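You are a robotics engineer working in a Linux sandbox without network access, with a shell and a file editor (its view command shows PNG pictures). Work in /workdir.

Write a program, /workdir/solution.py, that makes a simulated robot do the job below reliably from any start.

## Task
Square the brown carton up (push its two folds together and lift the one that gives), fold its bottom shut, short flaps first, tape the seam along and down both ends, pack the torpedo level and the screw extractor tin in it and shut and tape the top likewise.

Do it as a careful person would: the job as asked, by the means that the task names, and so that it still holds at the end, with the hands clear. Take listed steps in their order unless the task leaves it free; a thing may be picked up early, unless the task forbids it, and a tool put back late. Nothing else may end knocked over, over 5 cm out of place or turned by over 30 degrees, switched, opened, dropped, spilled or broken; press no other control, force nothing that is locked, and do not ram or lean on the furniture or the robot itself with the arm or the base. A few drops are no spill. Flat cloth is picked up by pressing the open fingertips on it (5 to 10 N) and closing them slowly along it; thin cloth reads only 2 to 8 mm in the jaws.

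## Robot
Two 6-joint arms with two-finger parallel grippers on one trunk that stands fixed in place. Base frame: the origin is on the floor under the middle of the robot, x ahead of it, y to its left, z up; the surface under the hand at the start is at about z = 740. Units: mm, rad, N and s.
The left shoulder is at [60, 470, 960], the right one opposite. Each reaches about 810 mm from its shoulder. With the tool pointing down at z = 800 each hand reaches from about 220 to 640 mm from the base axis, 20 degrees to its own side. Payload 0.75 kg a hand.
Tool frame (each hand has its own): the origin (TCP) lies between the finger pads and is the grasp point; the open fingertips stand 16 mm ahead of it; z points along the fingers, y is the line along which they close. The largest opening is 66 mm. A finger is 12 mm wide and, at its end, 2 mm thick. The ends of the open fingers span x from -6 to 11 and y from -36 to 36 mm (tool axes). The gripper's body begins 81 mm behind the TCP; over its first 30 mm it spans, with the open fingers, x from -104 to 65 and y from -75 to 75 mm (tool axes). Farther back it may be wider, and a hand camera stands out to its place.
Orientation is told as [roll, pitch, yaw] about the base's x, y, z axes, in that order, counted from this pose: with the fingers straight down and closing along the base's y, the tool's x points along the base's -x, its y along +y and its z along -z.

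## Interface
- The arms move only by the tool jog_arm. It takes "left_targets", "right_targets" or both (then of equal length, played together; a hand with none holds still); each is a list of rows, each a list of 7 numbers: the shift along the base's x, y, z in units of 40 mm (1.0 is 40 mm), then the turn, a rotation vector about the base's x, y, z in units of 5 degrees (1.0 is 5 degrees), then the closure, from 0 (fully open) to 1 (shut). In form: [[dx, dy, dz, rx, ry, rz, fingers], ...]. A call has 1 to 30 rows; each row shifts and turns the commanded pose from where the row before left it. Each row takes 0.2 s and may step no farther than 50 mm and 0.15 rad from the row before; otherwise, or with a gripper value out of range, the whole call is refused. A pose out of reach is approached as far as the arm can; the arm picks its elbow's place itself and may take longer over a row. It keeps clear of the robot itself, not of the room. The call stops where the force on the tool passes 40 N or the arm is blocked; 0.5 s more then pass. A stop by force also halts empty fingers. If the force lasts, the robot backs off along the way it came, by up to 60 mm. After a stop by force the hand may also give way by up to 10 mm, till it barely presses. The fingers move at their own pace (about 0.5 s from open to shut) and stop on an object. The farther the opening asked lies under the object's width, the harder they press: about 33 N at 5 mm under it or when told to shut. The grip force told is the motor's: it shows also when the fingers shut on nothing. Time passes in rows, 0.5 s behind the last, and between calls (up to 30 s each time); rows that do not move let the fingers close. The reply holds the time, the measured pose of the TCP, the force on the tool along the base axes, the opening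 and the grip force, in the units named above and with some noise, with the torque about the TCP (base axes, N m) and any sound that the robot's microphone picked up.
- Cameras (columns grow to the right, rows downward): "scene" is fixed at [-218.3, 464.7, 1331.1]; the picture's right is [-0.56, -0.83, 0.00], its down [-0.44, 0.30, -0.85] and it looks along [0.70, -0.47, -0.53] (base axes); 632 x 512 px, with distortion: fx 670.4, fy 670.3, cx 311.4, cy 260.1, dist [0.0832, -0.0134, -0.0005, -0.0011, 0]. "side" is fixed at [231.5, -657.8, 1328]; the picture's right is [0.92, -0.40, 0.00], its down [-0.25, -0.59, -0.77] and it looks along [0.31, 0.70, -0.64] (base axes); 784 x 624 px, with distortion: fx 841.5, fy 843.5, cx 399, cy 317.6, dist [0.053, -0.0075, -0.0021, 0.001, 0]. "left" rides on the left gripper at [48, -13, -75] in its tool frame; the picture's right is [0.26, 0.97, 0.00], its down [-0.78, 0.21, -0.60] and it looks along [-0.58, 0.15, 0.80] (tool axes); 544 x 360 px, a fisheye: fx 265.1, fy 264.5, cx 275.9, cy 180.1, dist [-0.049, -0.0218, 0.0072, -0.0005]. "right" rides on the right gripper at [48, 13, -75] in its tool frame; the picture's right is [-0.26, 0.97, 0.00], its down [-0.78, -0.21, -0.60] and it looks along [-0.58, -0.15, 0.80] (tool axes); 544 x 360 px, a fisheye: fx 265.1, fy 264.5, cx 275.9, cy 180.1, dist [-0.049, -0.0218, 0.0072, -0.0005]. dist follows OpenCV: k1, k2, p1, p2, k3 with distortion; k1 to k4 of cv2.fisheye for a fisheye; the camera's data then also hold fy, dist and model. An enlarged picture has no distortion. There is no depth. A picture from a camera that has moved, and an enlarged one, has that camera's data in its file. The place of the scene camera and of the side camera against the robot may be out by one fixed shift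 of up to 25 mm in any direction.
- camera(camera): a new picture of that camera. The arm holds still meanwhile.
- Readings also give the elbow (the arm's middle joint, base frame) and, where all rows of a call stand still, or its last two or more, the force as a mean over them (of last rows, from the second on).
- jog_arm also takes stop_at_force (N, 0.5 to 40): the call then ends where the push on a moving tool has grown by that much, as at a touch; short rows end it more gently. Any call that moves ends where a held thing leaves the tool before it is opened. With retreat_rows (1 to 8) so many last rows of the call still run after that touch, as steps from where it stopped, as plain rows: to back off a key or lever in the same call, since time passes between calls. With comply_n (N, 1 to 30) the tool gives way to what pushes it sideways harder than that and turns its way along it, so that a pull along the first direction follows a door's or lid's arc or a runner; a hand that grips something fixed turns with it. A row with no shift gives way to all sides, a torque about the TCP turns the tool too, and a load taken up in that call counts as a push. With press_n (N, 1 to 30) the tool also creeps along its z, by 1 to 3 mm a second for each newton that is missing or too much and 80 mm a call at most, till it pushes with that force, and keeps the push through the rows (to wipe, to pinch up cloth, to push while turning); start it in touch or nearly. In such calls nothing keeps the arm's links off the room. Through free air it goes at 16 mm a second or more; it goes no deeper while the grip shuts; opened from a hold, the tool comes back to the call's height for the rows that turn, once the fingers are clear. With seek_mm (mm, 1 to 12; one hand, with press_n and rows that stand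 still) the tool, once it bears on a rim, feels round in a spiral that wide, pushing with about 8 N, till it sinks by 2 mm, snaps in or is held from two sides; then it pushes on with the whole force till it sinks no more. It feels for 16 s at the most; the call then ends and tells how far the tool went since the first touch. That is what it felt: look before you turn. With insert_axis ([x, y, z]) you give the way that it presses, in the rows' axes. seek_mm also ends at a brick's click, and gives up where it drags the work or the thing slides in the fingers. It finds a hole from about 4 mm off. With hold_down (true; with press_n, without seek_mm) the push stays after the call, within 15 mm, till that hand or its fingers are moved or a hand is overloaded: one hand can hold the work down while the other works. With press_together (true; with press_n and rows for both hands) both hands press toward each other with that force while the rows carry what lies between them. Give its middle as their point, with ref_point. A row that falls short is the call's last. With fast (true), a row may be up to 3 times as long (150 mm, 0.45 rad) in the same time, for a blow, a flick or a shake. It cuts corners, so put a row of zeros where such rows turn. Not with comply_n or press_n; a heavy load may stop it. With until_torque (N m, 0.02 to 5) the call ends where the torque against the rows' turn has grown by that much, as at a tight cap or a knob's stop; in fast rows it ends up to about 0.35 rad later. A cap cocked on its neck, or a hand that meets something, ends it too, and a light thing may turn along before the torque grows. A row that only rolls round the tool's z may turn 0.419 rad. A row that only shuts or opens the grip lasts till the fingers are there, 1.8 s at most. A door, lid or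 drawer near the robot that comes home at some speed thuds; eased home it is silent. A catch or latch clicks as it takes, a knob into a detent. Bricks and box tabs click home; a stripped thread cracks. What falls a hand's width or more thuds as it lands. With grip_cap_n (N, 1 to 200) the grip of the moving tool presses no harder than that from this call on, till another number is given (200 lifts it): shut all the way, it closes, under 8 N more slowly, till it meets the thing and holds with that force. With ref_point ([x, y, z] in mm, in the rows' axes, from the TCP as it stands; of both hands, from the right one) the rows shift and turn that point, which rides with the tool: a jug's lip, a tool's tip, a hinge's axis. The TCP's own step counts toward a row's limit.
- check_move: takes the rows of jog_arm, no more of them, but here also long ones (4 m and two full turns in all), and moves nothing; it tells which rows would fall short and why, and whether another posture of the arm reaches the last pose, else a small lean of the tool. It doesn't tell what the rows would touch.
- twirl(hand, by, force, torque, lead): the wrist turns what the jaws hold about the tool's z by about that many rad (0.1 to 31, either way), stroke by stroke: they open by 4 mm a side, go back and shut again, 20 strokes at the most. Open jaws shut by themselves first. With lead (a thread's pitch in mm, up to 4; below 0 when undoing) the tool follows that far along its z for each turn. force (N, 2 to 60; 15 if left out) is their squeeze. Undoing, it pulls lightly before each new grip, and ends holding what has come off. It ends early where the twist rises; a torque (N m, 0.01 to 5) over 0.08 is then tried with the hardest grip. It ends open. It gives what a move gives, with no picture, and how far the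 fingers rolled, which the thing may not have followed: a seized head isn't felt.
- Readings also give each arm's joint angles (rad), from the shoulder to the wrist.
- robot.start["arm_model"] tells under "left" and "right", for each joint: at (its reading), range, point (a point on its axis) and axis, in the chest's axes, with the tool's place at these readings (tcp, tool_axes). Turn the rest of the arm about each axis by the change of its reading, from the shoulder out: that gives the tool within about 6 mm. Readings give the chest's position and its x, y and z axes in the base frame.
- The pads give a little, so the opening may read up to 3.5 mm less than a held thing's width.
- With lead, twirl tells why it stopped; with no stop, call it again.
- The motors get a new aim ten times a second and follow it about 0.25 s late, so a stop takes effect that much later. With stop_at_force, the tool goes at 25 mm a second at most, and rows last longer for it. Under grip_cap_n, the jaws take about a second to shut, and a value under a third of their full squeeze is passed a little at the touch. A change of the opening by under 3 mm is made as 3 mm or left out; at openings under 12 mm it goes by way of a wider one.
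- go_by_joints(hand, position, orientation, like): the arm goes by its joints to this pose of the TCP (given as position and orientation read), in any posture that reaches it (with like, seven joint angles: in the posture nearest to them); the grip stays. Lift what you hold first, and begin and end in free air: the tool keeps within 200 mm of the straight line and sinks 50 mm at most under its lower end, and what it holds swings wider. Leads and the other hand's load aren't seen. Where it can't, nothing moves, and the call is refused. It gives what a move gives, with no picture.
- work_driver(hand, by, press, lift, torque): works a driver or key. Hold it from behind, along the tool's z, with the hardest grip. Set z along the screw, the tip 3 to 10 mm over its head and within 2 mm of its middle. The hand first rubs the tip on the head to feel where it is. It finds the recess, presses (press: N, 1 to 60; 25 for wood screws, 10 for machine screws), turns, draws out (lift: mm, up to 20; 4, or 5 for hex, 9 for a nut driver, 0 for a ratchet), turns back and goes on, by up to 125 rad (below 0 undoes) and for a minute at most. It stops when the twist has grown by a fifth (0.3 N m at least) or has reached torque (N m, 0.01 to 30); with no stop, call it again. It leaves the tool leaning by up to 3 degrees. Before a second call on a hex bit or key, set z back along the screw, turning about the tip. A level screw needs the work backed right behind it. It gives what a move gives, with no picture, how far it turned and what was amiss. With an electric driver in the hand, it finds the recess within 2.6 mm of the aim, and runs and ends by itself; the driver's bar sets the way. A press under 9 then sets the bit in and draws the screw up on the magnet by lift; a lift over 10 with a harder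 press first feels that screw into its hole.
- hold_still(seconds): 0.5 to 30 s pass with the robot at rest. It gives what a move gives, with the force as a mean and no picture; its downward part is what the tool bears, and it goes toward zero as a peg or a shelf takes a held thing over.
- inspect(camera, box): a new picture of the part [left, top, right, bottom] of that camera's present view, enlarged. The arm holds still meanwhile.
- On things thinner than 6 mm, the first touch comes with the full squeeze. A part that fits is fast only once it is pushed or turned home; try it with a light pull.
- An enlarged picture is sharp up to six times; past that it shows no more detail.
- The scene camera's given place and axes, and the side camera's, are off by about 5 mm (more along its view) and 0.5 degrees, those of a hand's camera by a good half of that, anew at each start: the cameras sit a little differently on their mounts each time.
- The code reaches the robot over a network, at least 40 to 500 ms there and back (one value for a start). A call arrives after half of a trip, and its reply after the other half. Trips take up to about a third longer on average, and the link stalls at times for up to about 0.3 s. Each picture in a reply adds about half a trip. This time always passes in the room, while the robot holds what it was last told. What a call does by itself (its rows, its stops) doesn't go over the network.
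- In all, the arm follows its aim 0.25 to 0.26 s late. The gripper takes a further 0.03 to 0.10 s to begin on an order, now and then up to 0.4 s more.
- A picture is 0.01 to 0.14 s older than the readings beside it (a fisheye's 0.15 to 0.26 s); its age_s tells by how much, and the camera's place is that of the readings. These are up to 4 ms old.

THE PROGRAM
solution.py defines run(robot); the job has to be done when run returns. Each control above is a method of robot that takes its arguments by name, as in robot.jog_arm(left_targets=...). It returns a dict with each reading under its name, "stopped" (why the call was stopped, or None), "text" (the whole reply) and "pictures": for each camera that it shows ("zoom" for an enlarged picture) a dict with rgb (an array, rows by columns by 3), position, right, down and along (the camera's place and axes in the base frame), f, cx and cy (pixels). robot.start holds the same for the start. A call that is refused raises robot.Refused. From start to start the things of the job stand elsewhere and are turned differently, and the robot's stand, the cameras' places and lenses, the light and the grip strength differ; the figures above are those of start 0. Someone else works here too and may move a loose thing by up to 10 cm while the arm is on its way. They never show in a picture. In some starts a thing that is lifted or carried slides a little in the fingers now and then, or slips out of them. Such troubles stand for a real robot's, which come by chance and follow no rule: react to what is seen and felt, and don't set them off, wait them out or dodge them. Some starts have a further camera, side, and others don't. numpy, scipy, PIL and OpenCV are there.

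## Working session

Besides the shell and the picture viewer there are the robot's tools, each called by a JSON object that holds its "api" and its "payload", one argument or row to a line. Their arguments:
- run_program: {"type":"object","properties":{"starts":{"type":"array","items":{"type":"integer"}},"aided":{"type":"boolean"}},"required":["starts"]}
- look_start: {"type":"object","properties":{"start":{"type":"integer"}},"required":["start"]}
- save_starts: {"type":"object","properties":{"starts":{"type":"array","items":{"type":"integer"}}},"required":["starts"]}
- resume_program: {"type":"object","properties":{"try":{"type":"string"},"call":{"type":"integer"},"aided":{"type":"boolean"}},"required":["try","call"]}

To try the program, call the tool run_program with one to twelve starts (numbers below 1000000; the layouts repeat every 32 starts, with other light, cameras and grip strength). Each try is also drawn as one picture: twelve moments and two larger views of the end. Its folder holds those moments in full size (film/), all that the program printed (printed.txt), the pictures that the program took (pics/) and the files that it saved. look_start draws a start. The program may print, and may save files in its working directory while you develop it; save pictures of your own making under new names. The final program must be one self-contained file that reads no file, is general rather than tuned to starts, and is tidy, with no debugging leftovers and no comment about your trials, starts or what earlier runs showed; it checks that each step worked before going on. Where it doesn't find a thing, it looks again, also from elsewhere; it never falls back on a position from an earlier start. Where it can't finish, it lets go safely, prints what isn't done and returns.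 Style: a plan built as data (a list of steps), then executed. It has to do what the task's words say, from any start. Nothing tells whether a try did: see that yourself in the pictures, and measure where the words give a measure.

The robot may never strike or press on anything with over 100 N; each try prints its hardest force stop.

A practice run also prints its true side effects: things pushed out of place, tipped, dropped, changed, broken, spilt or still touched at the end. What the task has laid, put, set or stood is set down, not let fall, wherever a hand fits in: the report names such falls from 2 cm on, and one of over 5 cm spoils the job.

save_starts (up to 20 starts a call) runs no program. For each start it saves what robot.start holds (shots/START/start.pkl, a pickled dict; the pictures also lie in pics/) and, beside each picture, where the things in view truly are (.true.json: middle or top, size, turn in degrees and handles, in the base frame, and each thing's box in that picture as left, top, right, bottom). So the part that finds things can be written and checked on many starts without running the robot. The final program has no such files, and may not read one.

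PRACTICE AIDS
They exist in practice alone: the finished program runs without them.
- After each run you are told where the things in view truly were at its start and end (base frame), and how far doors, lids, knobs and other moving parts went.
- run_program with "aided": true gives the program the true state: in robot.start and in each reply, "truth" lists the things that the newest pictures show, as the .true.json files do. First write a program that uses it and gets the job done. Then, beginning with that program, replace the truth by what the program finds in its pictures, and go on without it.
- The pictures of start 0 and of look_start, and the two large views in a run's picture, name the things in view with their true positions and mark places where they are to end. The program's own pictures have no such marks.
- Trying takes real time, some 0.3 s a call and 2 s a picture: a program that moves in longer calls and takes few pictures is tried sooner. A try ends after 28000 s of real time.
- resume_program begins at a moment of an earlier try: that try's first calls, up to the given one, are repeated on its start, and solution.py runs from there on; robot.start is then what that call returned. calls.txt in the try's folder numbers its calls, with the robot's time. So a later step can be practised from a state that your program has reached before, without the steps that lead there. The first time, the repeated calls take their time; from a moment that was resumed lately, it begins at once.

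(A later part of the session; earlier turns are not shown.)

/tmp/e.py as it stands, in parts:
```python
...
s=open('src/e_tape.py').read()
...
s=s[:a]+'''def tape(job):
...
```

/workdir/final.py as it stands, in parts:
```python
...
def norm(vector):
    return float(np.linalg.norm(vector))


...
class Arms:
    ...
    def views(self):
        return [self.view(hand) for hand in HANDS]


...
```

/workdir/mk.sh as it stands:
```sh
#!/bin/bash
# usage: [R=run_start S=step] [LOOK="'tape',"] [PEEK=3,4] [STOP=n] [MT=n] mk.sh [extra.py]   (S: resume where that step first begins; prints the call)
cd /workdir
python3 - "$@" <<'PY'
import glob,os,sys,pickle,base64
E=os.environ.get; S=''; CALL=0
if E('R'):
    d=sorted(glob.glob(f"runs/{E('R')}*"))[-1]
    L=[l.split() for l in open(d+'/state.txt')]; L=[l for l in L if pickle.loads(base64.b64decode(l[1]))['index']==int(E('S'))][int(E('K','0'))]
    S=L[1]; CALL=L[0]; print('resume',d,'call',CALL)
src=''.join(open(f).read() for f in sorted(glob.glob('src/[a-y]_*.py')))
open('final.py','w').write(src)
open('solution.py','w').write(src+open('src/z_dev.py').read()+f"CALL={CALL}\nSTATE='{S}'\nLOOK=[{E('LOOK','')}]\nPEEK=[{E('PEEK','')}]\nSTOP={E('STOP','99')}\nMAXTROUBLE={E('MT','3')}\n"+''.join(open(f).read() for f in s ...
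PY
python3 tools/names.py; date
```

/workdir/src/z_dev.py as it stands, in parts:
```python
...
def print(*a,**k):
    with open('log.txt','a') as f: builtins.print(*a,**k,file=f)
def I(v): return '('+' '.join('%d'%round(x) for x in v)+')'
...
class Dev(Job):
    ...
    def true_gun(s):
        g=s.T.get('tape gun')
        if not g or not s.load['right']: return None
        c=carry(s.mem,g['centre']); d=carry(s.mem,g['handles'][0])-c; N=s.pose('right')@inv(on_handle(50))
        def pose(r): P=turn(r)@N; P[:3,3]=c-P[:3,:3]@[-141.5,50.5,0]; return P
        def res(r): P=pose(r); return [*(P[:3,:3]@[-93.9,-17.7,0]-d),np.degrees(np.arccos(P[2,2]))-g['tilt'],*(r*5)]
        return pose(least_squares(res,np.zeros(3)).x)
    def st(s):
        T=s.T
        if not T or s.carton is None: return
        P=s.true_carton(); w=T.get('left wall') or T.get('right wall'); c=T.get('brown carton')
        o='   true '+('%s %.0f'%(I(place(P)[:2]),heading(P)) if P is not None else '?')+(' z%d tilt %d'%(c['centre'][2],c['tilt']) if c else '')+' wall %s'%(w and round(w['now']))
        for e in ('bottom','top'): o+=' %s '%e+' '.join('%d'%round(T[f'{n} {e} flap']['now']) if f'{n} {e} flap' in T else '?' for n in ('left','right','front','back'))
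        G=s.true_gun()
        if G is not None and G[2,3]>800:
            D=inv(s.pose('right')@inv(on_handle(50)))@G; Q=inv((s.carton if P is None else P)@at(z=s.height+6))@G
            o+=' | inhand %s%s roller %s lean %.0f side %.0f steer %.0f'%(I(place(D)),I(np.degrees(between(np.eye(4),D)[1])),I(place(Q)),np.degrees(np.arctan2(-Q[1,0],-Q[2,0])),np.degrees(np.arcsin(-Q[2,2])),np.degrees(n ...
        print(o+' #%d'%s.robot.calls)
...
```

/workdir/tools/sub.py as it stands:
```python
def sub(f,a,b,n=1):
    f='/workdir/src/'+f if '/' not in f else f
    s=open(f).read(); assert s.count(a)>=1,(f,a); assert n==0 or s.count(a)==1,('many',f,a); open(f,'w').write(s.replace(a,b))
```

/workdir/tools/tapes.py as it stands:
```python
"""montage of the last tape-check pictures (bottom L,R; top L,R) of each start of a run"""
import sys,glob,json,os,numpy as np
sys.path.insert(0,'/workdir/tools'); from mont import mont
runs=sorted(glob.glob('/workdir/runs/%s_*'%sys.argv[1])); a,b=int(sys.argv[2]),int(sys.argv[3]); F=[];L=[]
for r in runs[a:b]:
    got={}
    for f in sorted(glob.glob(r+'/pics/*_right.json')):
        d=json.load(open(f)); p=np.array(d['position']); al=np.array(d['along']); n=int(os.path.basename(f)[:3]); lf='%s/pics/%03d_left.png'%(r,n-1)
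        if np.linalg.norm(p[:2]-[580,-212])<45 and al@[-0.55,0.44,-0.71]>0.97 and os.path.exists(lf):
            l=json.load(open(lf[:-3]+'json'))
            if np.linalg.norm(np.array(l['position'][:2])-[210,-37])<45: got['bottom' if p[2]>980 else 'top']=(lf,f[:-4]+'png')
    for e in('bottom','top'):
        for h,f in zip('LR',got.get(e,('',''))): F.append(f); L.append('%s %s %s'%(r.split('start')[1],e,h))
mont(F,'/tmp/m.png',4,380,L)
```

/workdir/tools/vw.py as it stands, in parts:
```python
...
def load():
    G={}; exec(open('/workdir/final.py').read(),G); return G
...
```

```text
truly, at the start (base frame, mm): brown carton middle [420.0, -165.0, 742.0], turned -90.0 degrees; torpedo level middle [654.0, 104.0, 759.0], turned -88.0 degrees; brown carton inside top [375.0, -165.0, 828.0], turned -90.0 degrees; screw extractor tin middle [353.0, 1.0, 755.0], turned -172.0 degrees; brown carton left bottom flap middle [330.0, -130.0, 749.0], turned to 0.0 degrees (shut 90.0, open 0.0); brown carton front bottom flap middle [326.0, -165.0, 742.0], turned to 0.0 degrees (shut 90.0, open 0.0); brown carton left wall middle [420.0, -130.0, 749.0], turned to 2.0 degrees (shut 90.0, open 0.0); brown carton back bottom flap middle [326.0, -335.0, 752.0], turned to 0.0 degrees (shut 90.0, open 0.0); brown carton back wall middle [420.0, -335.0, 752.0], turned to 178.0 degrees (shut 90.0, open 0.0); brown carton left top flap middle [510.0, -130.0, 749.0], turned to 0.0 degrees (shut 90.0, open 0.0); brown carton front top flap middle [514.0, -165.0, 742.0], turned to 0.0 degrees (shut 90.0, open 0.0); brown carton right bottom flap middle [330.0, -370.0, 745.0], turned to -0.0 degrees (shut 90.0, open 0.0); brown carton right wall middle [420.0, -370.0, 745.0], turned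 to 2.0 degrees (shut 90.0, open 0.0); brown carton back top flap middle [514.0, -335.0, 752.0], turned to 0.0 degrees (shut 90.0, open 0.0); brown carton right top flap middle [510.0, -370.0, 745.0], turned to -0.0 degrees (shut 90.0, open 0.0)
truly, at the end (base frame, mm): brown carton middle [445.0, -36.0, 792.0], turned -27.0 degrees; torpedo level middle [411.0, -84.0, 766.0], turned -26.0 degrees; brown carton inside top [406.0, -113.0, 748.0], turned -27.0 degrees; screw extractor tin middle [378.0, -136.0, 762.0], turned 154.0 degrees; brown carton back top flap middle [387.0, -153.0, 843.0], turned to 90.1 degrees (shut 90.0, open 0.0); brown carton back wall middle [368.0, -191.0, 792.0], turned to 90.4 degrees (shut 90.0, open 0.0); brown carton right top flap middle [477.0, -150.0, 839.0], turned to 90.2 degrees (shut 90.0, open 0.0); brown carton left top flap middle [337.0, -78.0, 839.0], turned to 90.0 degrees (shut 90.0, open 0.0); brown carton front top flap middle [426.0, -75.0, 843.0], turned to 90.3 degrees (shut 90.0, open 0.0); brown carton right wall middle [515.0, -169.0, 792.0], turned to 89.6 degrees (shut 90.0, open 0.0); brown carton back bottom flap middle [387.0, -153.0, 742.0], turned to 90.0 degrees (shut 90.0, open 0.0); brown carton left wall middle [298.0, -59.0, 792.0], turned to 89.6 degrees (shut 90.0, open 0.0); brown carton left bottom flap middle [337.0, -78.0, 745.0], turned to 89.8 degrees (shut 90.0, open 0.0); brown carton front bottom flap middle [426.0, -75.0, 742.0], turned to 90.0 degrees (shut 90.0, open 0.0); red tape gun middle [463.0, -617.0, 769.0], turned 4.0 degrees
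truly, parts that move: brown carton left bottom flap turns from 90 (shut) to 0 (open) degrees: 0 at the start, 0 to 131.7 on the way, 89.8 at the end; brown carton front bottom flap turns from 90 (shut) to 0 (open) degrees: 0 at the start, 0 to 90.3 on the way, 90 at the end; brown carton left wall turns from 90 (shut) to 0 (open) degrees: 2 at the start, 2 to 135 on the way, 89.6 at the end; brown carton back bottom flap turns from 90 (shut) to 0 (open) degrees: 0 at the start, 0 to 90.3 on the way, 90 at the end; brown carton back wall turns from 90 (shut) to 0 (open) degrees: 178 at the start, 45 to 178 on the way, 90.4 at the end; brown carton left top flap turns from 90 (shut) to 0 (open) degrees: 0 at the start, 0 to 124.3 on the way, 90 at the end; brown carton front top flap turns from 90 (shut) to 0 (open) degrees: 0 at the start, -1.6 to 90.3 on the way, 90.3 at the end; brown carton right bottom flap turns from 90 (shut) to 0 (open) degrees: -0 at the start, -0 to 160 on the way, 89.8 at the end
The carton is packed and taped shut.

start 121: the program ran to its end; ended at 944 s after 437 calls; force stops 0; side effects: none; picture: runs/095_start121/film.png
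truly, at the start (base frame, mm): brown carton middle [433.0, -127.0, 742.0], turned -91.0 degrees; torpedo level middle [295.0, 68.0, 759.0], turned 3.0 degrees; brown carton inside top [388.0, -127.0, 828.0], turned -91.0 degrees; screw extractor tin middle [549.0, 141.0, 755.0], turned 117.0 degrees; brown carton back bottom flap middle [337.0, -296.0, 752.0], turned to 0.0 degrees (shut 90.0, open 0.0); brown carton back wall middle [431.0, -297.0, 752.0], turned to 178.0 degrees (shut 90.0, open 0.0); brown carton front bottom flap middle [339.0, -127.0, 742.0], turned to 0.0 degrees (shut 90.0, open 0.0); brown carton right bottom flap middle [341.0, -332.0, 745.0], turned to -0.0 degrees (shut 90.0, open 0.0); brown carton left bottom flap middle [343.0, -92.0, 749.0], turned to 0.0 degrees (shut 90.0, open 0.0); brown carton right wall middle [431.0, -333.0, 745.0], turned to 2.0 degrees (shut 90.0, open 0.0); brown carton left wall middle [433.0, -92.0, 749.0], turned to 2.0 degrees (shut 90.0, open 0.0); brown carton back top flap middle [525.0, -298.0, 752.0], turned to 0.0 degrees (shut 90.0, open 0.0); brown carton right top flap middle [521.0, -333.0, 745.0], turned to -0.0 degrees (shut 90.0, open 0.0); brown carton front top flap middle [527.0, -128.0, 742.0], turned to 0.0 degrees (shut 90.0, open 0.0); brown carton left top flap middle [523.0, -93.0, 749.0], turned to 0.0 degrees (shut 90.0, open 0.0); leaflet middle [690.0, -160.0, 873.0], turned -93.0 degrees
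truly, at the end (base frame, mm): brown carton middle [449.0, -38.0, 792.0], turned -27.0 degrees; torpedo level middle [407.0, -83.0, 766.0], turned -27.0 degrees; brown carton inside top [410.0, -115.0, 748.0], turned -27.0 degrees; screw extractor tin middle [380.0, -137.0, 762.0], turned 153.0 degrees; brown carton back top flap middle [388.0, -153.0, 843.0], turned to 90.1 degrees (shut 90.0, open 0.0); brown carton back wall middle [368.0, -191.0, 792.0], turned to 89.1 degrees (shut 90.0, open 0.0); brown carton right top flap middle [479.0, -149.0, 839.0], turned to 90.0 degrees (shut 90.0, open 0.0); brown carton left top flap middle [338.0, -79.0, 839.0], turned to 90.0 degrees (shut 90.0, open 0.0); brown carton right wall middle [517.0, -170.0, 792.0], turned to 90.9 degrees (shut 90.0, open 0.0); brown carton front top flap middle [430.0, -76.0, 843.0], turned to 90.3 degrees (shut 90.0, open 0.0); red tape gun middle [433.0, -532.0, 769.0], turned 6.0 degrees; brown carton back bottom flap middle [388.0, -153.0, 742.0], turned to 90.0 degrees (shut 90.0, open 0.0); brown carton right bottom flap middle [479.0, -149.0, 745.0], turned to 89.8 degrees (shut 90.0, open 0.0); brown carton left wall middle [300.0, -59.0, 792.0], turned to 90.9 degrees (shut 90.0, open 0.0); brown carton left bottom flap middle [338.0, -79.0, 745.0], turned to 89.8 degrees (shut 90.0, open 0.0); brown carton front bottom flap middle [430.0, -76.0, 742.0], turned to 90.0 degrees (shut 90.0, open 0.0)
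truly, parts that move: brown carton back bottom flap turns from 90 (shut) to 0 (open) degrees: 0 at the start, 0 to 90.3 on the way, 90 at the end; brown carton back wall turns from 90 (shut) to 0 (open) degrees: 178 at the start, 45 to 178 on the way, 89.1 at the end; brown carton front bottom flap turns from 90 (shut) to 0 (open) degrees: 0 at the start, 0 to 90.3 on the way, 90 at the end; brown carton right bottom flap turns from 90 (shut) to 0 (open) degrees: -0 at the start, -0 to 162 on the way, 89.8 at the end; brown carton left bottom flap turns from 90 (shut) to 0 (open) degrees: 0 at the start, 0 to 125.3 on the way, 89.8 at the end; brown carton right wall turns from 90 (shut) to 0 (open) degrees: 2 at the start, 2 to 135 on the way, 90.9 at the end; brown carton left wall turns from 90 (shut) to 0 (open) degrees: 2 at the start, 2 to 135 on the way, 90.9 at the end; brown carton back top flap turns from 90 (shut) to 0 (open) degrees: 0 at the start, -1.7 to 90.3 on the way, 90.1 at the end
The carton is packed and taped shut.

start 122: the program ran to its end; ended at 954 s after 432 calls; force stops 0; side effects: none; picture: runs/095_start122/film.png
truly, at the start (base frame, mm): brown carton middle [406.0, -239.0, 742.0], turned -95.0 degrees; torpedo level middle [286.0, -8.0, 759.0], turned 136.0 degrees; brown carton inside top [361.0, -235.0, 828.0], turned -95.0 degrees; screw extractor tin middle [533.0, 32.0, 755.0], turned 82.0 degrees; brown carton back bottom flap middle [298.0, -400.0, 752.0], turned to 0.0 degrees (shut 90.0, open 0.0); brown carton back wall middle [391.0, -408.0, 752.0], turned to 178.0 degrees (shut 90.0, open 0.0); brown carton right bottom flap middle [299.0, -436.0, 745.0], turned to -0.0 degrees (shut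 90.0, open 0.0); brown carton right wall middle [388.0, -444.0, 745.0], turned to 2.0 degrees (shut 90.0, open 0.0); brown carton front bottom flap middle [312.0, -231.0, 742.0], turned to 0.0 degrees (shut 90.0, open 0.0); brown carton left bottom flap middle [319.0, -197.0, 749.0], turned to 0.0 degrees (shut 90.0, open 0.0); brown carton left wall middle [409.0, -204.0, 749.0], turned to 2.0 degrees (shut 90.0, open 0.0); brown carton back top flap middle [485.0, -416.0, 752.0], turned to 0.0 degrees (shut 90.0, open 0.0); brown carton right top flap middle [478.0, -451.0, 745.0], turned to -0.0 degrees (shut 90.0, open 0.0); brown carton front top flap middle [499.0, -247.0, 742.0], turned to 0.0 degrees (shut 90.0, open 0.0); brown carton left top flap middle [498.0, -212.0, 749.0], turned to 0.0 degrees (shut 90.0, open 0.0); red tape gun middle [309.0, -631.0, 769.0], turned 3.0 degrees
truly, at the end (base frame, mm): brown carton middle [448.0, -30.0, 792.0], turned -25.0 degrees; torpedo level middle [409.0, -76.0, 766.0], turned 155.0 degrees; brown carton inside top [411.0, -109.0, 748.0], turned -25.0 degrees; screw extractor tin middle [378.0, -130.0, 761.0], turned 154.0 degrees; brown carton back top flap middle [389.0, -147.0, 843.0], turned to 90.1 degrees (shut 90.0, open 0.0); brown carton back wall middle [371.0, -186.0, 792.0], turned to 89.0 degrees (shut 90.0, open 0.0); brown carton right top flap middle [481.0, -141.0, 839.0], turned to 90.0 degrees (shut 90.0, open 0.0); brown carton left top flap middle [338.0, -75.0, 839.0], turned to 90.0 degrees (shut 90.0, open 0.0); brown carton front top flap middle [429.0, -69.0, 843.0], turned to 90.3 degrees (shut 90.0, open 0.0); brown carton right wall middle [519.0, -160.0, 792.0], turned to 91.0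 degrees (shut 90.0, open 0.0); brown carton back bottom flap middle [389.0, -147.0, 742.0], turned to 90.0 degrees (shut 90.0, open 0.0); brown carton right bottom flap middle [481.0, -141.0, 745.0], turned to 89.8 degrees (shut 90.0, open 0.0); brown carton left wall middle [299.0, -56.0, 792.0], turned to 91.0 degrees (shut 90.0, open 0.0); brown carton left bottom flap middle [338.0, -75.0, 745.0], turned to 89.7 degrees (shut 90.0, open 0.0); leaflet middle [706.0, -296.0, 873.0], turned -85.0 degrees; brown carton front bottom flap middle [429.0, -69.0, 742.0], turned to 90.0 degrees (shut 90.0, open 0.0)
truly, parts that move: brown carton back bottom flap turns from 90 (shut) to 0 (open) degrees: 0 at the start, 0 to 90.4 on the way, 90 at the end; brown carton back wall turns from 90 (shut) to 0 (open) degrees: 178 at the start, 45 to 178 on the way, 89 at the end; brown carton right bottom flap turns from 90 (shut) to 0 (open) degrees: -0 at the start, -0 to 161.1 on the way, 89.8 at the end; brown carton right wall turns from 90 (shut) to 0 (open) degrees: 2 at the start, 2 to 135 on the way, 91 at the end; brown carton front bottom flap turns from 90 (shut) to 0 (open) degrees: 0 at the start, 0 to 90.3 on the way, 90 at the end; brown carton left bottom flap turns from 90 (shut) to 0 (open) degrees: 0 at the start, 0 to 131.7 on the way, 89.7 at the end; brown carton left wall turns from 90 (shut) to 0 (open) degrees: 2 at the start, 2 to 135 on the way, 91 at the end; brown carton back top flap turns from 90 (shut) to 0 (open) degrees: 0 at the start, -2.5 to 90.4 on the way, 90.1 at the end
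The carton is packed and taped shut.

start 123: the program ran to its end; ended at 916 s after 437 calls; force stops 0; side effects: none; picture: runs/095_start123/film.png
truly, at the start (base frame, mm): brown carton middle [420.0, -65.0, 742.0], turned -90.0 degrees; torpedo level middle [617.0, 55.0, 759.0], turned 100.0 degrees; brown carton inside top [375.0, -65.0, 828.0], turned -90.0 degrees; screw extractor tin middle [599.0, 206.0, 755.0], turned 18.0 degrees; brown carton back bottom flap middle [326.0, -235.0, 752.0], turned to 0.0 degrees (shut 90.0, open 0.0); brown carton front bottom flap middle [326.0, -65.0, 742.0], turned to 0.0 degrees (shut 90.0, open 0.0); brown carton left bottom flap middle [330.0, -30.0, 749.0], turned to 0.0 degrees (shut 90.0, open 0.0); brown carton back wall middle [420.0, -235.0, 752.0], turned to 178.0 degrees (shut 90.0, open 0.0); brown carton right bottom flap middle [330.0, -270.0, 745.0], turned to -0.0 degrees (shut 90.0, open 0.0); brown carton left wall middle [420.0, -30.0, 749.0], turned to 2.0 degrees (shut 90.0, open 0.0); brown carton right wall middle [420.0, -270.0, 745.0], turned to 2.0 degrees (shut 90.0, open 0.0); brown carton back top flap middle [514.0, -235.0, 752.0], turned to 0.0 degrees (shut 90.0, open 0.0); brown carton front top flap middle [514.0, -65.0, 742.0], turned to 0.0 degrees (shut 90.0, open 0.0); brown carton left top flap middle [510.0, -30.0, 749.0], turned to 0.0 degrees (shut 90.0, open 0.0); brown carton right top flap middle [510.0, -270.0, 745.0], turned to -0.0 degrees (shut 90.0, open 0.0)
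truly, at the end (base frame, mm): brown carton middle [447.0, -30.0, 792.0], turned -25.0 degrees; torpedo level middle [407.0, -77.0, 766.0], turned 154.0 degrees; brown carton inside top [409.0, -108.0, 748.0], turned -25.0 degrees; screw extractor tin middle [377.0, -129.0, 761.0], turned -24.0 degrees; brown carton back top flap middle [389.0, -147.0, 843.0], turned to 90.0 degrees (shut 90.0, open 0.0); brown carton back wall middle [371.0, -186.0, 792.0], turned to 89.7 degrees (shut 90.0, open 0.0); brown carton right top flap middle [480.0, -142.0, 839.0], turned to 90.1 degrees (shut 90.0, open 0.0); brown carton left top flap middle [338.0, -75.0, 839.0], turned to 90.0 degrees (shut 90.0, open 0.0); brown carton front top flap middle [428.0, -69.0, 843.0], turned to 90.3 degrees (shut 90.0, open 0.0); brown carton right wall middle [519.0, -161.0, 792.0], turned to 90.3 degrees (shut 90.0, open 0.0); red tape gun middle [467.0, -511.0, 769.0], turned 3.0 degrees; brown carton back bottom flap middle [390.0, -147.0, 742.0], turned to 90.0 degrees (shut 90.0, open 0.0); brown carton left wall middle [299.0, -56.0, 792.0], turned to 90.3 degrees (shut 90.0, open 0.0); brown carton left bottom flap middle [338.0, -75.0, 745.0], turned to 89.8 degrees (shut 90.0, open 0.0); brown carton front bottom flap middle [428.0, -69.0, 742.0], turned to 90.0 degrees (shut 90.0, open 0.0)
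truly, parts that move: brown carton back bottom flap turns from 90 (shut) to 0 (open) degrees: 0 at the start, 0 to 90.4 on the way, 90 at the end; brown carton front bottom flap turns from 90 (shut) to 0 (open) degrees: 0 at the start, 0 to 90.4 on the way, 90 at the end; brown carton left bottom flap turns from 90 (shut) to 0 (open) degrees: 0 at the start, 0 to 130.8 on the way, 89.8 at the end; brown carton back wall turns from 90 (shut) to 0 (open) degrees: 178 at the start, 45 to 178 on the way, 89.7 at the end; brown carton right bottom flap turns from 90 (shut) to 0 (open) degrees: -0 at the start, -0 to 159.3 on the way, 89.8 at the end; brown carton left wall turns from 90 (shut) to 0 (open) degrees: 2 at the start, 2 to 135 on the way, 90.3 at the end; brown carton right wall turns from 90 (shut) to 0 (open) degrees: 2 at the start, 2 to 135 on the way, 90.3 at the end; brown carton back top flap turns from 90 (shut) to 0 (open) degrees: 0 at the start, -2 to 90.3 on the way, 90 at the end
The carton is packed and taped shut.
```

```bash
cd /workdir; sed -i 's/mont(F,.\/tmp\/m.png.,4,380,L)/mont(F,"\/tmp\/m.png",8,230,L)/' tools/tapes.py; python3 tools/tapes.py 095 0 12
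```

```text
[ WARN:0@0.345] global loadsave.cpp:275 findDecoder imread_(''): can't open/read file: check file path/integrity
[ WARN:0@0.351] global loadsave.cpp:275 findDecoder imread_(''): can't open/read file: check file path/integrity
```

View /tmp/m.png

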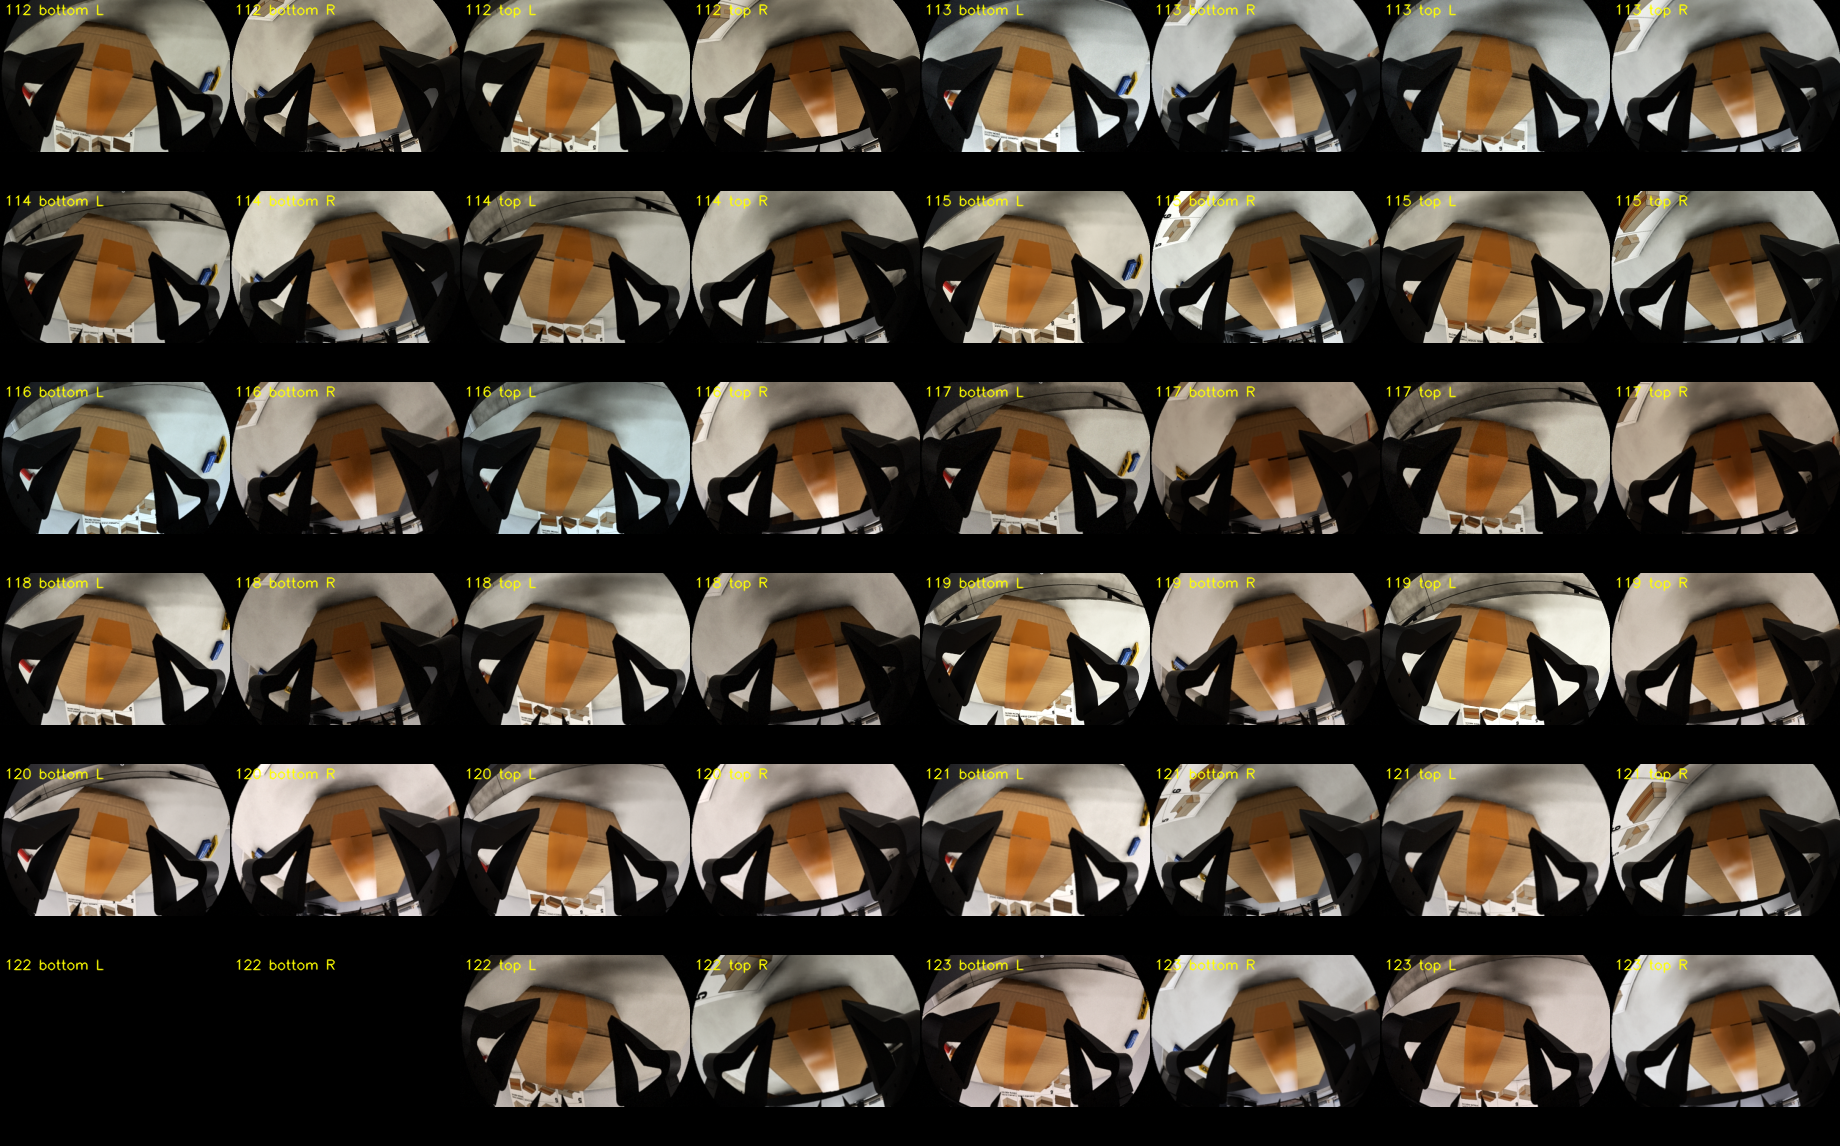

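View /workdir/runs/095_start112/film.png

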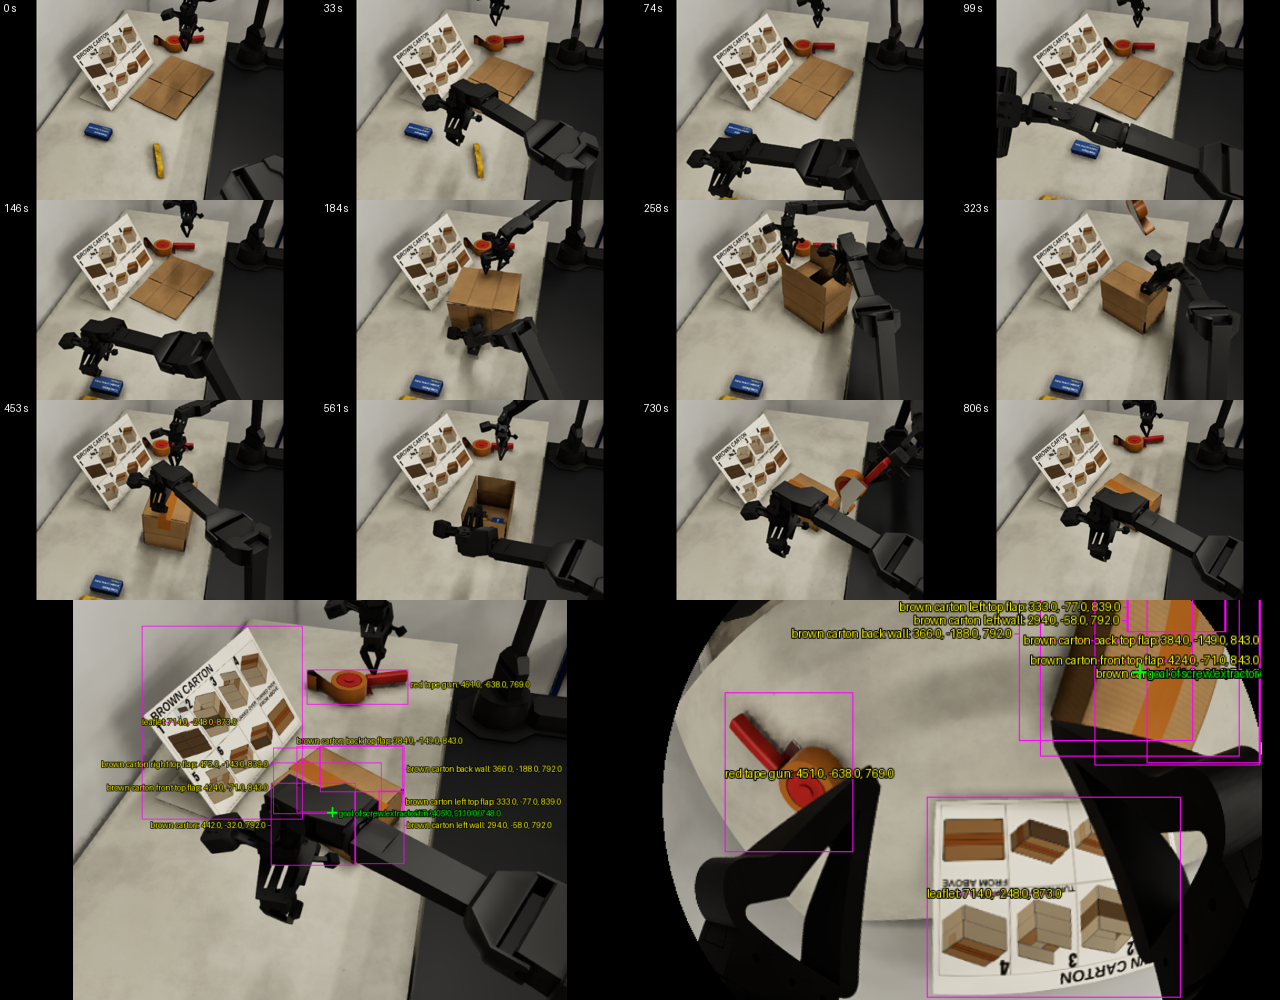

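```bash
cd /workdir; python3 - <<'E'
import cv2,glob,numpy as np,json,os
F=sorted(glob.glob('runs/095_start112/film/*.png')); ims=[cv2.imread(f,0).astype(np.float32) for f in F]; print(ims[0].shape)
h,w=ims[0].shape; s=w/494
x0,y0,x1,y1=[int(v*s) for v in (150,35,200,90)]
T=ims[0][y0:y1,x0:x1]
for f,im in zip(F,ims):
    r=cv2.matchTemplate(im,T,cv2.TM_CCOEFF_NORMED); _,m,_,p=cv2.minMaxLoc(r); print(os.path.basename(f),round(m,2),p[0]-x0,p[1]-y0)
for f in sorted(glob.glob('runs/095_start122/pics/*_right.json')):
    d=json.load(open(f))
    if np.linalg.norm(np.array(d['position'][:2])-[580,-212])<70: print(f,d['position'],d['along'])
E
cat src/d_carton.py | sed -n 1,110p
```

```text
(400, 640)
00_0s.png 1.0 0 0
01_33s.png 0.97 0 0
02_74s.png 0.97 0 0
03_99s.png 0.98 0 0
04_146s.png 0.98 0 0
05_184s.png 0.97 0 0
06_258s.png 0.88 0 0
07_323s.png 0.97 0 0
08_453s.png 0.97 0 0
09_561s.png 0.97 0 0
10_730s.png 0.93 -4 1
11_806s.png 0.93 -4 1
runs/095_start122/pics/268_right.json [561.5, -210.6, 1022.8] [-0.5268, 0.4453, -0.724]
runs/095_start122/pics/467_right.json [584.0, -217.6, 939.4] [-0.5222, 0.4576, -0.7197]


# ---------------------------------------------------------------- squaring

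SQUARING = at(400, -85, TABLE)
STANDING = at(400, -20, TABLE)
PACKING = at(385, -5, TABLE)
TAPING = {ON_FLAPS: at(385, -115, TABLE) @ rz(60), ON_BOTTOM: at(402, -115, TABLE) @ rz(60)}
PATCH = at(0, -95, 14) @ DOWN @ TIPS  # the right hand's fingertips on the flat carton


def look_from_above(job):
    job.look(lambda: {"right": at(-20, 0, 200 + WIDTH * cosd(job.skew) / 2) @ job.carton @ PATCH, "left": HOME["left"]})


def lies_ready(job):
    look_from_above(job)
    return close_to(job.carton, SQUARING, 20, 9) or job.skew < 75


def slide_flat(job):
    """Slide the flat carton to where both hands reach its folds: with the fingertips on its middle, then on its right end to turn it."""
    hand, down = "right", {"right": downward(7)}
    for patch in (PATCH, at(y=-145) @ PATCH):
        if lies_ready(job):
            return
        job.move({hand: at(z=25) @ job.carton @ patch})
        job.move({hand: [job.carton @ patch] * 3}, step=10, push=down)
        job.move({hand: [blend(job.carton, SQUARING, part) @ patch for part in (0.25, 0.5, 0.75, 1)]}, step=10, push=down)
        job.carton = SQUARING
        job.move({hand: at(z=40) @ job.aim[hand]}, step=15)


def square(job):
    """Push the two folds together, lift the one that gives, and bend the walls past square so that they stay."""
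    opened = 0 if job.skew > 80 else 90 - job.skew

    def stop(y, z):
        """The left hand's shut fingers at the left fold."""
        return job.carton @ at(0, y, z) @ rx(-45) @ DOWN @ TIPS

    def fold(angle):
        return job.carton @ at(-22, -110 - WIDTH * cosd(angle) - CARD * sind(angle) ** 2, CARD + WIDTH * sind(angle))

    def behind(angle, press, lean=0, tilt=25):
        """One finger of the right hand stands behind the right fold, the other hovers over the carton."""
        return (fold(angle) @ at(0, press * cosd(angle), -1 - 7 * min(1, angle / 30) - press * sind(angle) / 2)
                @ rx(lean * max(0, 1 - angle / 50)) @ ry(-tilt) @ rz(-45) @ DOWN @ at(-9.7, 33) @ TIPS)

    def on_top(angle):
        return fold(angle) @ at(46, 47, CARD) @ ry(3) @ rz(-45) @ DOWN @ at(-9.7, -33) @ TIPS

    def apart():
        return norm(carry(job.pose("left"), [0, 0, 16]) - carry(job.pose("right"), [9.7, -33, 16]))

    def gives(lean, press):
        """Whether the folds come nearer as the right one is lifted; if not, the carton only tilts and is laid down again."""
        above = {"left": stop(145, 50), "right": at(z=50) @ behind(opened, -30, lean)}
        job.swing(above, grip={"left": 1, "right": 0})
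        job.settle(above)
        job.move({"left": stop(145, -2), "right": behind(opened, -30, lean)}, step=12, touch=True)
        floor = carry(inv(job.carton) @ job.pose("left"), [0, 0, 16])[2] - 4
        job.move({"left": [stop(130, floor)] * 2, "right": [behind(opened, depth, lean) for depth in (-15, press - 3)]}, step=6, touch=True)
        before, lifts = apart(), [(opened + 1, press), (opened + 5, press), (opened + 10, press), (opened + 20, 16), (opened + 30, 15)]
        if opened < 30:
            job.move({"right": [behind(angle, depth, lean) for angle, depth in lifts]}, step=10, touch=True)
            if apart() > before - 7:
                job.move({"right": [behind(angle, 8, lean) for angle, _ in lifts[::-1]] + [behind(opened, -30, lean)]}, step=10)
                job.move({hand: at(z=80) @ job.aim[hand] for hand in HANDS})
                look_from_above(job)
                return False
        job.move({"right": [behind(angle, 12, lean) for angle in np.linspace(opened + 30 * (opened < 30), 95, 14)[1:]]}, step=10, touch=True)
        return True

    require(gives(-2, 21) or gives(0, 24) or gives(-5, 24), "the right fold does not give")
    job.skew = 0
    job.move({"right": [behind(96, 0, tilt=13)]}, step=6, push={"right": downward(11)})
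    job.move({"right": on_top(98)}, step=6, push={"right": downward(11)})
    job.move({"left": [stop(150, 20), stop(230, 130), stop(280, 230)]}, step=15)
    job.move({"right": [on_top(angle) for angle in range(100, 136, 5)]}, step=10, push={"right": downward(6)})
    job.move({"right": [on_top(angle) for angle in range(130, 89, -5)] + [at(z=40) @ on_top(90)]}, step=12)


# ---------------------------------------------------------------- turning and short flaps


def fork(hand, frame, x, z, dip, depth, roll=0, width=66):
    """A hand at its end of the carton: the lower fingertip lies at x and z on the end wall, `depth` inside it.

    At the turned carton the wrist slews back toward the shoulder as far as the arm's reach needs it."""
    side = SIDE[hand]
    for slew in range(0, 81, 4):
        pose = frame @ at(x, side * (123.5 - depth), z) @ rz(-slew) @ ry(roll) @ rx(side * (dip - 90)) @ DOWN @ at(y=-side * width / 2) @ TIPS
        if stretch(hand, pose) < REACH - 18:
            break
    return pose


def forks(*stop):
    return {hand: fork(hand, *stop) for hand in HANDS}


def pads(frame, dip, depth):
    """Both fingertips of each hand side by side on its end wall."""
    return {hand: frame @ at(0, SIDE[hand] * (123.5 - depth)) @ rx(SIDE[hand] * (dip - 90)) @ rz(90 * SIDE[hand]) @ DOWN @ at(-2) @ TIPS
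            for hand in HANDS}


def through(*pairs):
    """The two hands' paths through these pairs of poses."""
```

```bash
cd /workdir; cat > tools/leaf.py <<'E'
import sys,glob,pickle,numpy as np
for r in sorted(sum([glob.glob('/workdir/runs/%s_*'%k) for k in sys.argv[1:]],[])):
    try: f=open(r+'/views.pkl','rb')
    except OSError: continue
    last=None; o=[]
    while True:
        try: v=pickle.load(f)
        except EOFError: break
        t=v['T'].get('leaflet')
        if not t: continue
        p=np.r_[t['centre'][:2],t['yaw']]
        if last is None: o.append('%d %d %d size %s'%(*p,t.get('size')))
        elif np.abs(p-last[0]).max()>0.9: o.append('-> %d %d %d between #%d %s and #%d %s'%(*p,last[1],last[2][:14],v['call'],v['where'][:14]))
        last=(p,v['call'],v['where'])
    print(r.split('/')[-1],' '.join(o))
E
python3 tools/leaf.py 092 093
```

```text
092_start32 723 -59 -80 size [420.0, 193.0, 265.0]
092_start33 759 -180 -90 size [420.0, 193.0, 265.0]
092_start35 726 -15 -84 size [420.0, 193.0, 265.0]
092_start37 682 -158 -98 size [420.0, 193.0, 265.0] -> 689 -159 -97 between #331 long_flaps_dow and #385 taped:2
092_start38 778 -202 -71 size [420.0, 193.0, 265.0]
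092_start39 779 -110 -93 size [420.0, 193.0, 265.0]
092_start41 776 -107 -91 size [420.0, 193.0, 265.0] -> 776 -107 -90 between #83 slide_flat:3/l and #89 lies_ready:1
092_start47 791 -292 -88 size [420.0, 193.0, 265.0]
092_start48 706 -253 -103 size [420.0, 193.0, 265.0]
092_start51 717 -166 -95 size [420.0, 193.0, 265.0]
092_start53 811 -227 -86 size [420.0, 193.0, 265.0]
092_start56 809 -230 -90 size [420.0, 193.0, 265.0]
093_start40 847 -235 -74 size [420.0, 193.0, 265.0]
093_start43 809 -130 -90 size [420.0, 193.0, 265.0]
093_start44 791 -183 -94 size [420.0, 193.0, 265.0]
093_start49 752 -205 -95 size [420.0, 193.0, 265.0]
093_start50 859 -230 -90 size [420.0, 193.0, 265.0]
093_start54 796 -272 -89 size [420.0, 193.0, 265.0]
093_start55 859 -130 -90 size [420.0, 193.0, 265.0]
093_start57 690 -160 -93 size [420.0, 193.0, 265.0] -> 691 -160 -93 between #353 long_flaps_dow and #406 taped:2
093_start58 697 -312 -88 size [420.0, 193.0, 265.0] -> 700 -309 -87 between #164 long_flaps_dow and #210 gun_lies:1
093_start59 809 -130 -90 size [420.0, 193.0, 265.0]
093_start62 741 -116 -95 size [420.0, 193.0, 265.0]
093_start70 778 -202 -71 size [420.0, 193.0, 265.0]
```

```bash
cd /workdir; sed -n 110,280p src/d_carton.py
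```

```text
    """The two hands' paths through these pairs of poses."""
    return {hand: [pair[hand] for pair in pairs] for hand in HANDS}


def squeeze(job, frame):
    return {hand: -SIDE[hand] * job.clamping * frame[:3, 1] for hand in HANDS}


def clamped(job):
    """Whether the hands squeeze and the carton holds them apart."""
    aimed, apart = (norm(place(poses("left")) - place(poses("right"))) for poses in (job.aim.get, job.pose))
    return job.push["left"].any() and -6 < apart - aimed < 18


def clamp(job, frame, targets, force=14):
    job.move(targets, step=8, touch=True)
    job.clamping = force
    job.clamping *= job.press(squeeze(job, frame))
    require(clamped(job), "the carton is not between the hands")


def look_from_sides(job):
    job.look(lambda: forks(job.carton, 0, 215, 35, -90))


def look_from_ends(job):
    job.look(lambda: forks(job.rim(), 0, 80, 66, -25))


def is_square(job):
    look_from_sides(job)
    return abs(job.skew) < 20


def stand(job):
    """Clamp the lying carton by its end walls and stand it up, with its bottom flaps on top."""
    if job.height != LYING:
        return
    require(is_square(job), "the carton is not square")
    lying, upright = job.carton @ at(0, -WIDTH / 2 * sind(job.skew), 88), STANDING @ at(z=136) @ ry(90)
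    high = [at(z=925 - frame[2, 3]) @ frame for frame in (lying, upright)]
    job.move(forks(lying, -30, 0, 0, -25))
    job.settle(forks(lying, -30, 0, 0, -25))
    clamp(job, lying, forks(lying, -30, 0, 0, 2))
    job.move(forks(high[0], -30, 0, 0, 2), step=15, push=squeeze(job, lying))
    job.move(through(*[forks(blend(*high, part), -30, 0, 0, 2) for part in np.linspace(0, 1, 16)[1:]]), push=squeeze(job, STANDING))
    require(clamped(job), "the carton slipped from between the hands")
    job.carton, job.height, job.skew, job.flaps = STANDING, ON_FLAPS, 0, UP
    job.move(forks(upright, -30, 0, 0, 2), step=10, push=squeeze(job, STANDING))
    job.move(through(*[forks(job.rim(), 0, -17, -10, 2, roll) for roll in range(90, -1, -15)]), push=squeeze(job, STANDING))


def stands(job):
    if not clamped(job):
        look_from_sides(job)
    return job.height == ON_FLAPS


def short_flaps(job):
    """Lever both short flaps in with the upper fingers and crease them, the right one most, so that they stay down."""
    if not clamped(job):
        look_from_sides(job)
        job.move(through(forks(job.rim(), 0, 20, 15, -50), forks(job.rim(), 0, -17, 0, -25)))
        job.settle(forks(job.rim(), 0, -17, 0, -25))
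        clamp(job, job.carton, forks(job.rim(), 0, -17, 0, 2))
    rim = job.rim()

    def deep(depth):
        return {"left": fork("left", rim, 0, -55, 68, depth) @ rz(-20), "right": fork("right", rim, 0, -48, 78, depth, width=25) @ rz(20)}

    job.move(through(*[forks(rim, 0, -17, dip, 2) for dip in range(0, 67, 11)]), push=squeeze(job, rim))
    job.flaps = SHORT_DOWN
    job.move(through(*[forks(rim, 0, -17, 66, -10)] * 3), step=8)
    job.move(deep(-7), step=8, touch=True)
    job.move(deep(3), step=5, touch=True)
    with suppress(Trouble):  # the robot ends this call when the creased flap slips out of the pinch
        job.fingers("right", 25, touch=True)
    job.fingers("right", 66, touch=True)
    job.move(deep(-7), step=5, touch=True)
    job.move(through(forks(rim, 0, -14, 66, -8), forks(rim, 0, 30, 66, -14)), step=10)


def short_flaps_down(job):
    look_from_ends(job)
    return min(job.flaps[1], job.flaps[3]) > 40


def swivel(job, goal):
    """Clamp the end walls and slide the carton to the goal."""
    if stands_at(job, goal):
        return
    start, end = job.rim(), goal @ at(z=job.height)
    job.move(through(forks(start, 0, 30, 66, -14), forks(start, 0, -14, 66, -12)), step=12)
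    clamp(job, start, forks(start, 0, -14, 66, 2), 12)
    for parts in np.linspace(0, 1, 13)[1:].reshape(3, 4):
        frames = [blend(start, end, part) for part in parts]
        job.move(through(*[forks(frame, 0, -11, 66, 2) for frame in frames]), step=15, push=squeeze(job, frames[-1]))
        job.carton = frames[-1] @ at(z=-job.height)
    job.move(forks(end, 0, -14, 66, -10), step=6)
    job.move(forks(end, 0, 56, 75, -20), step=12)


def stands_at(job, goal):
    """Folding the long flaps shifts the carton a little; from then on it may stand farther off."""
    look_from_ends(job)
    return close_to(job.carton, goal, *((36, 13) if job.height in job.creased else (22, 8)))


def turn_over(job):
    """Lift the carton by its end walls and set it down on its taped bottom."""
    if job.height == ON_BOTTOM:
        return
    job.move(forks(job.rim(), 0, 40, 66, -80))
    job.move(pads(job.carton @ at(z=170), 15, -70), rest=1)
    require(job.see_carton(job.views()), "the carton is not to be seen")
    start, end = job.carton @ at(z=120), PACKING @ at(z=69) @ ry(-180)
    job.move(pads(start, 8, -20), step=15)
    job.settle(pads(start, 8, -20))
    clamp(job, start, pads(start, 8, 0))
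    job.move(pads(at(z=52) @ start, 3, 0), step=12, push=squeeze(job, start))
    frames = [blend(job.carton, PACKING, part) @ at(z=172 - 45 * max(0, 2 * part - 1) ** 2) @ ry(-180 * part) for part in np.linspace(0, 1, 31)]
    job.move(through(*[pads(frame, 0, 0) for frame in frames[1:]]), push=squeeze(job, PACKING))
    require(clamped(job), "the carton slipped from between the hands")
    job.carton, job.height, job.flaps = PACKING, ON_BOTTOM, UP
    job.move(through(pads(at(z=25) @ end, -8, 0), pads(at(z=-3) @ end, -12, 0)), step=8, push=squeeze(job, PACKING))
    job.move(through(pads(end, -12, -10), pads(end, -12, -15)), step=6)
    job.move(through(pads(at(z=30) @ end, -25, -40), pads(at(z=145) @ end, -35, -80)))


def stands_open(job):
    look_from_sides(job)
    return job.height == ON_BOTTOM and np.abs(job.flaps).max() < 20


# ---------------------------------------------------------------- packing

BLUENESS = {TIN.name: (1.8, np.inf), LEVEL.name: (0, 0.48)}  # against the card's; it holds in shade and in glare


def over_floor(job, side, y, z, cant=0, tilt=0):
    """The left hand in or over the carton: its body only just fits between the long flaps, so the fingers cant aside."""
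    return job.carton @ at(0, y, z + 96) @ ry(-side * cant) @ at(z=-96) @ rx(-tilt) @ rz(-90) @ DOWN


def pack(job, thing, side):
    """Set a thing on the carton's floor, along the near (-1) or the far (1) wall."""
    hand = "left"
    if packed(job, thing, side):
        return
    job.move({hand: over_floor(job, side, 200, 240, 0, 6)})
    take_from_above(job, thing)
    width = job.width(hand)
    job.move({hand: at(z=210) @ job.aim[hand]}, step=20)
    job.swing({hand: over_floor(job, side, 12, 238, 0, 6)})
    job.move({hand: over_floor(job, side, 12, 140, 8, 3)}, step=15)
    job.settle({hand: over_floor(job, side, 12, 140, 8, 3)})
    job.move({hand: [over_floor(job, side, 16, z, cant) for z, cant in ((80, 12), (50, 16), (27 + width / 7, 16))]}, step=10)
    release(job, hand, room=10)
    job.move({hand: [over_floor(job, side, 16, 80, 12), over_floor(job, side, 16, 140, 8, 3), over_floor(job, side, 16, 225, 0, 6)]}, step=15)


def packed(job, thing, side):
    job.look(lambda: {"left": over_floor(job, side, 60, 240, 0, 6), "right": fork("right", job.carton, 0, 215, 35, -90)})
    view = job.view("left")
    pixels = view.pixels(carry(job.carton, list(product(np.arange(-80, 81, CELL), np.arange(-116, 117, CELL), [20]))))
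    red, blue = (view.sample(cv2.GaussianBlur(view.rgb[..., k], (0, 0), 1.5), pixels, 0.0) + 0.003 for k in (0, 2))
    blueness, (least, most) = (blue / red)[red + blue > 0.06], BLUENESS[thing.name]
    blueness /= np.median(blueness)
    return ((least < blueness) & (blueness < most)).sum() * CELL ** 2 > 0.4 * thing.mark[0] * thing.mark[1]
```

```bash
cd /workdir; python3 - <<'E'
import sys; sys.path.insert(0,'tools')
from sub import sub
sub('z_dev.py',"        G=s.true_gun()\n","        if 'leaflet' in T: o+=' leaf %s %.1f'%(I(T['leaflet']['centre'][:2]),T['leaflet']['yaw'])\n        G=s.true_gun()\n")
E
R=092_start37 S=20 LOOK="'tape:','fetch_gun','lay_gun'," STOP=23 ./mk.sh
```

```text
resume runs/092_start37 call 331
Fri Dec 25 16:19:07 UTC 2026
```

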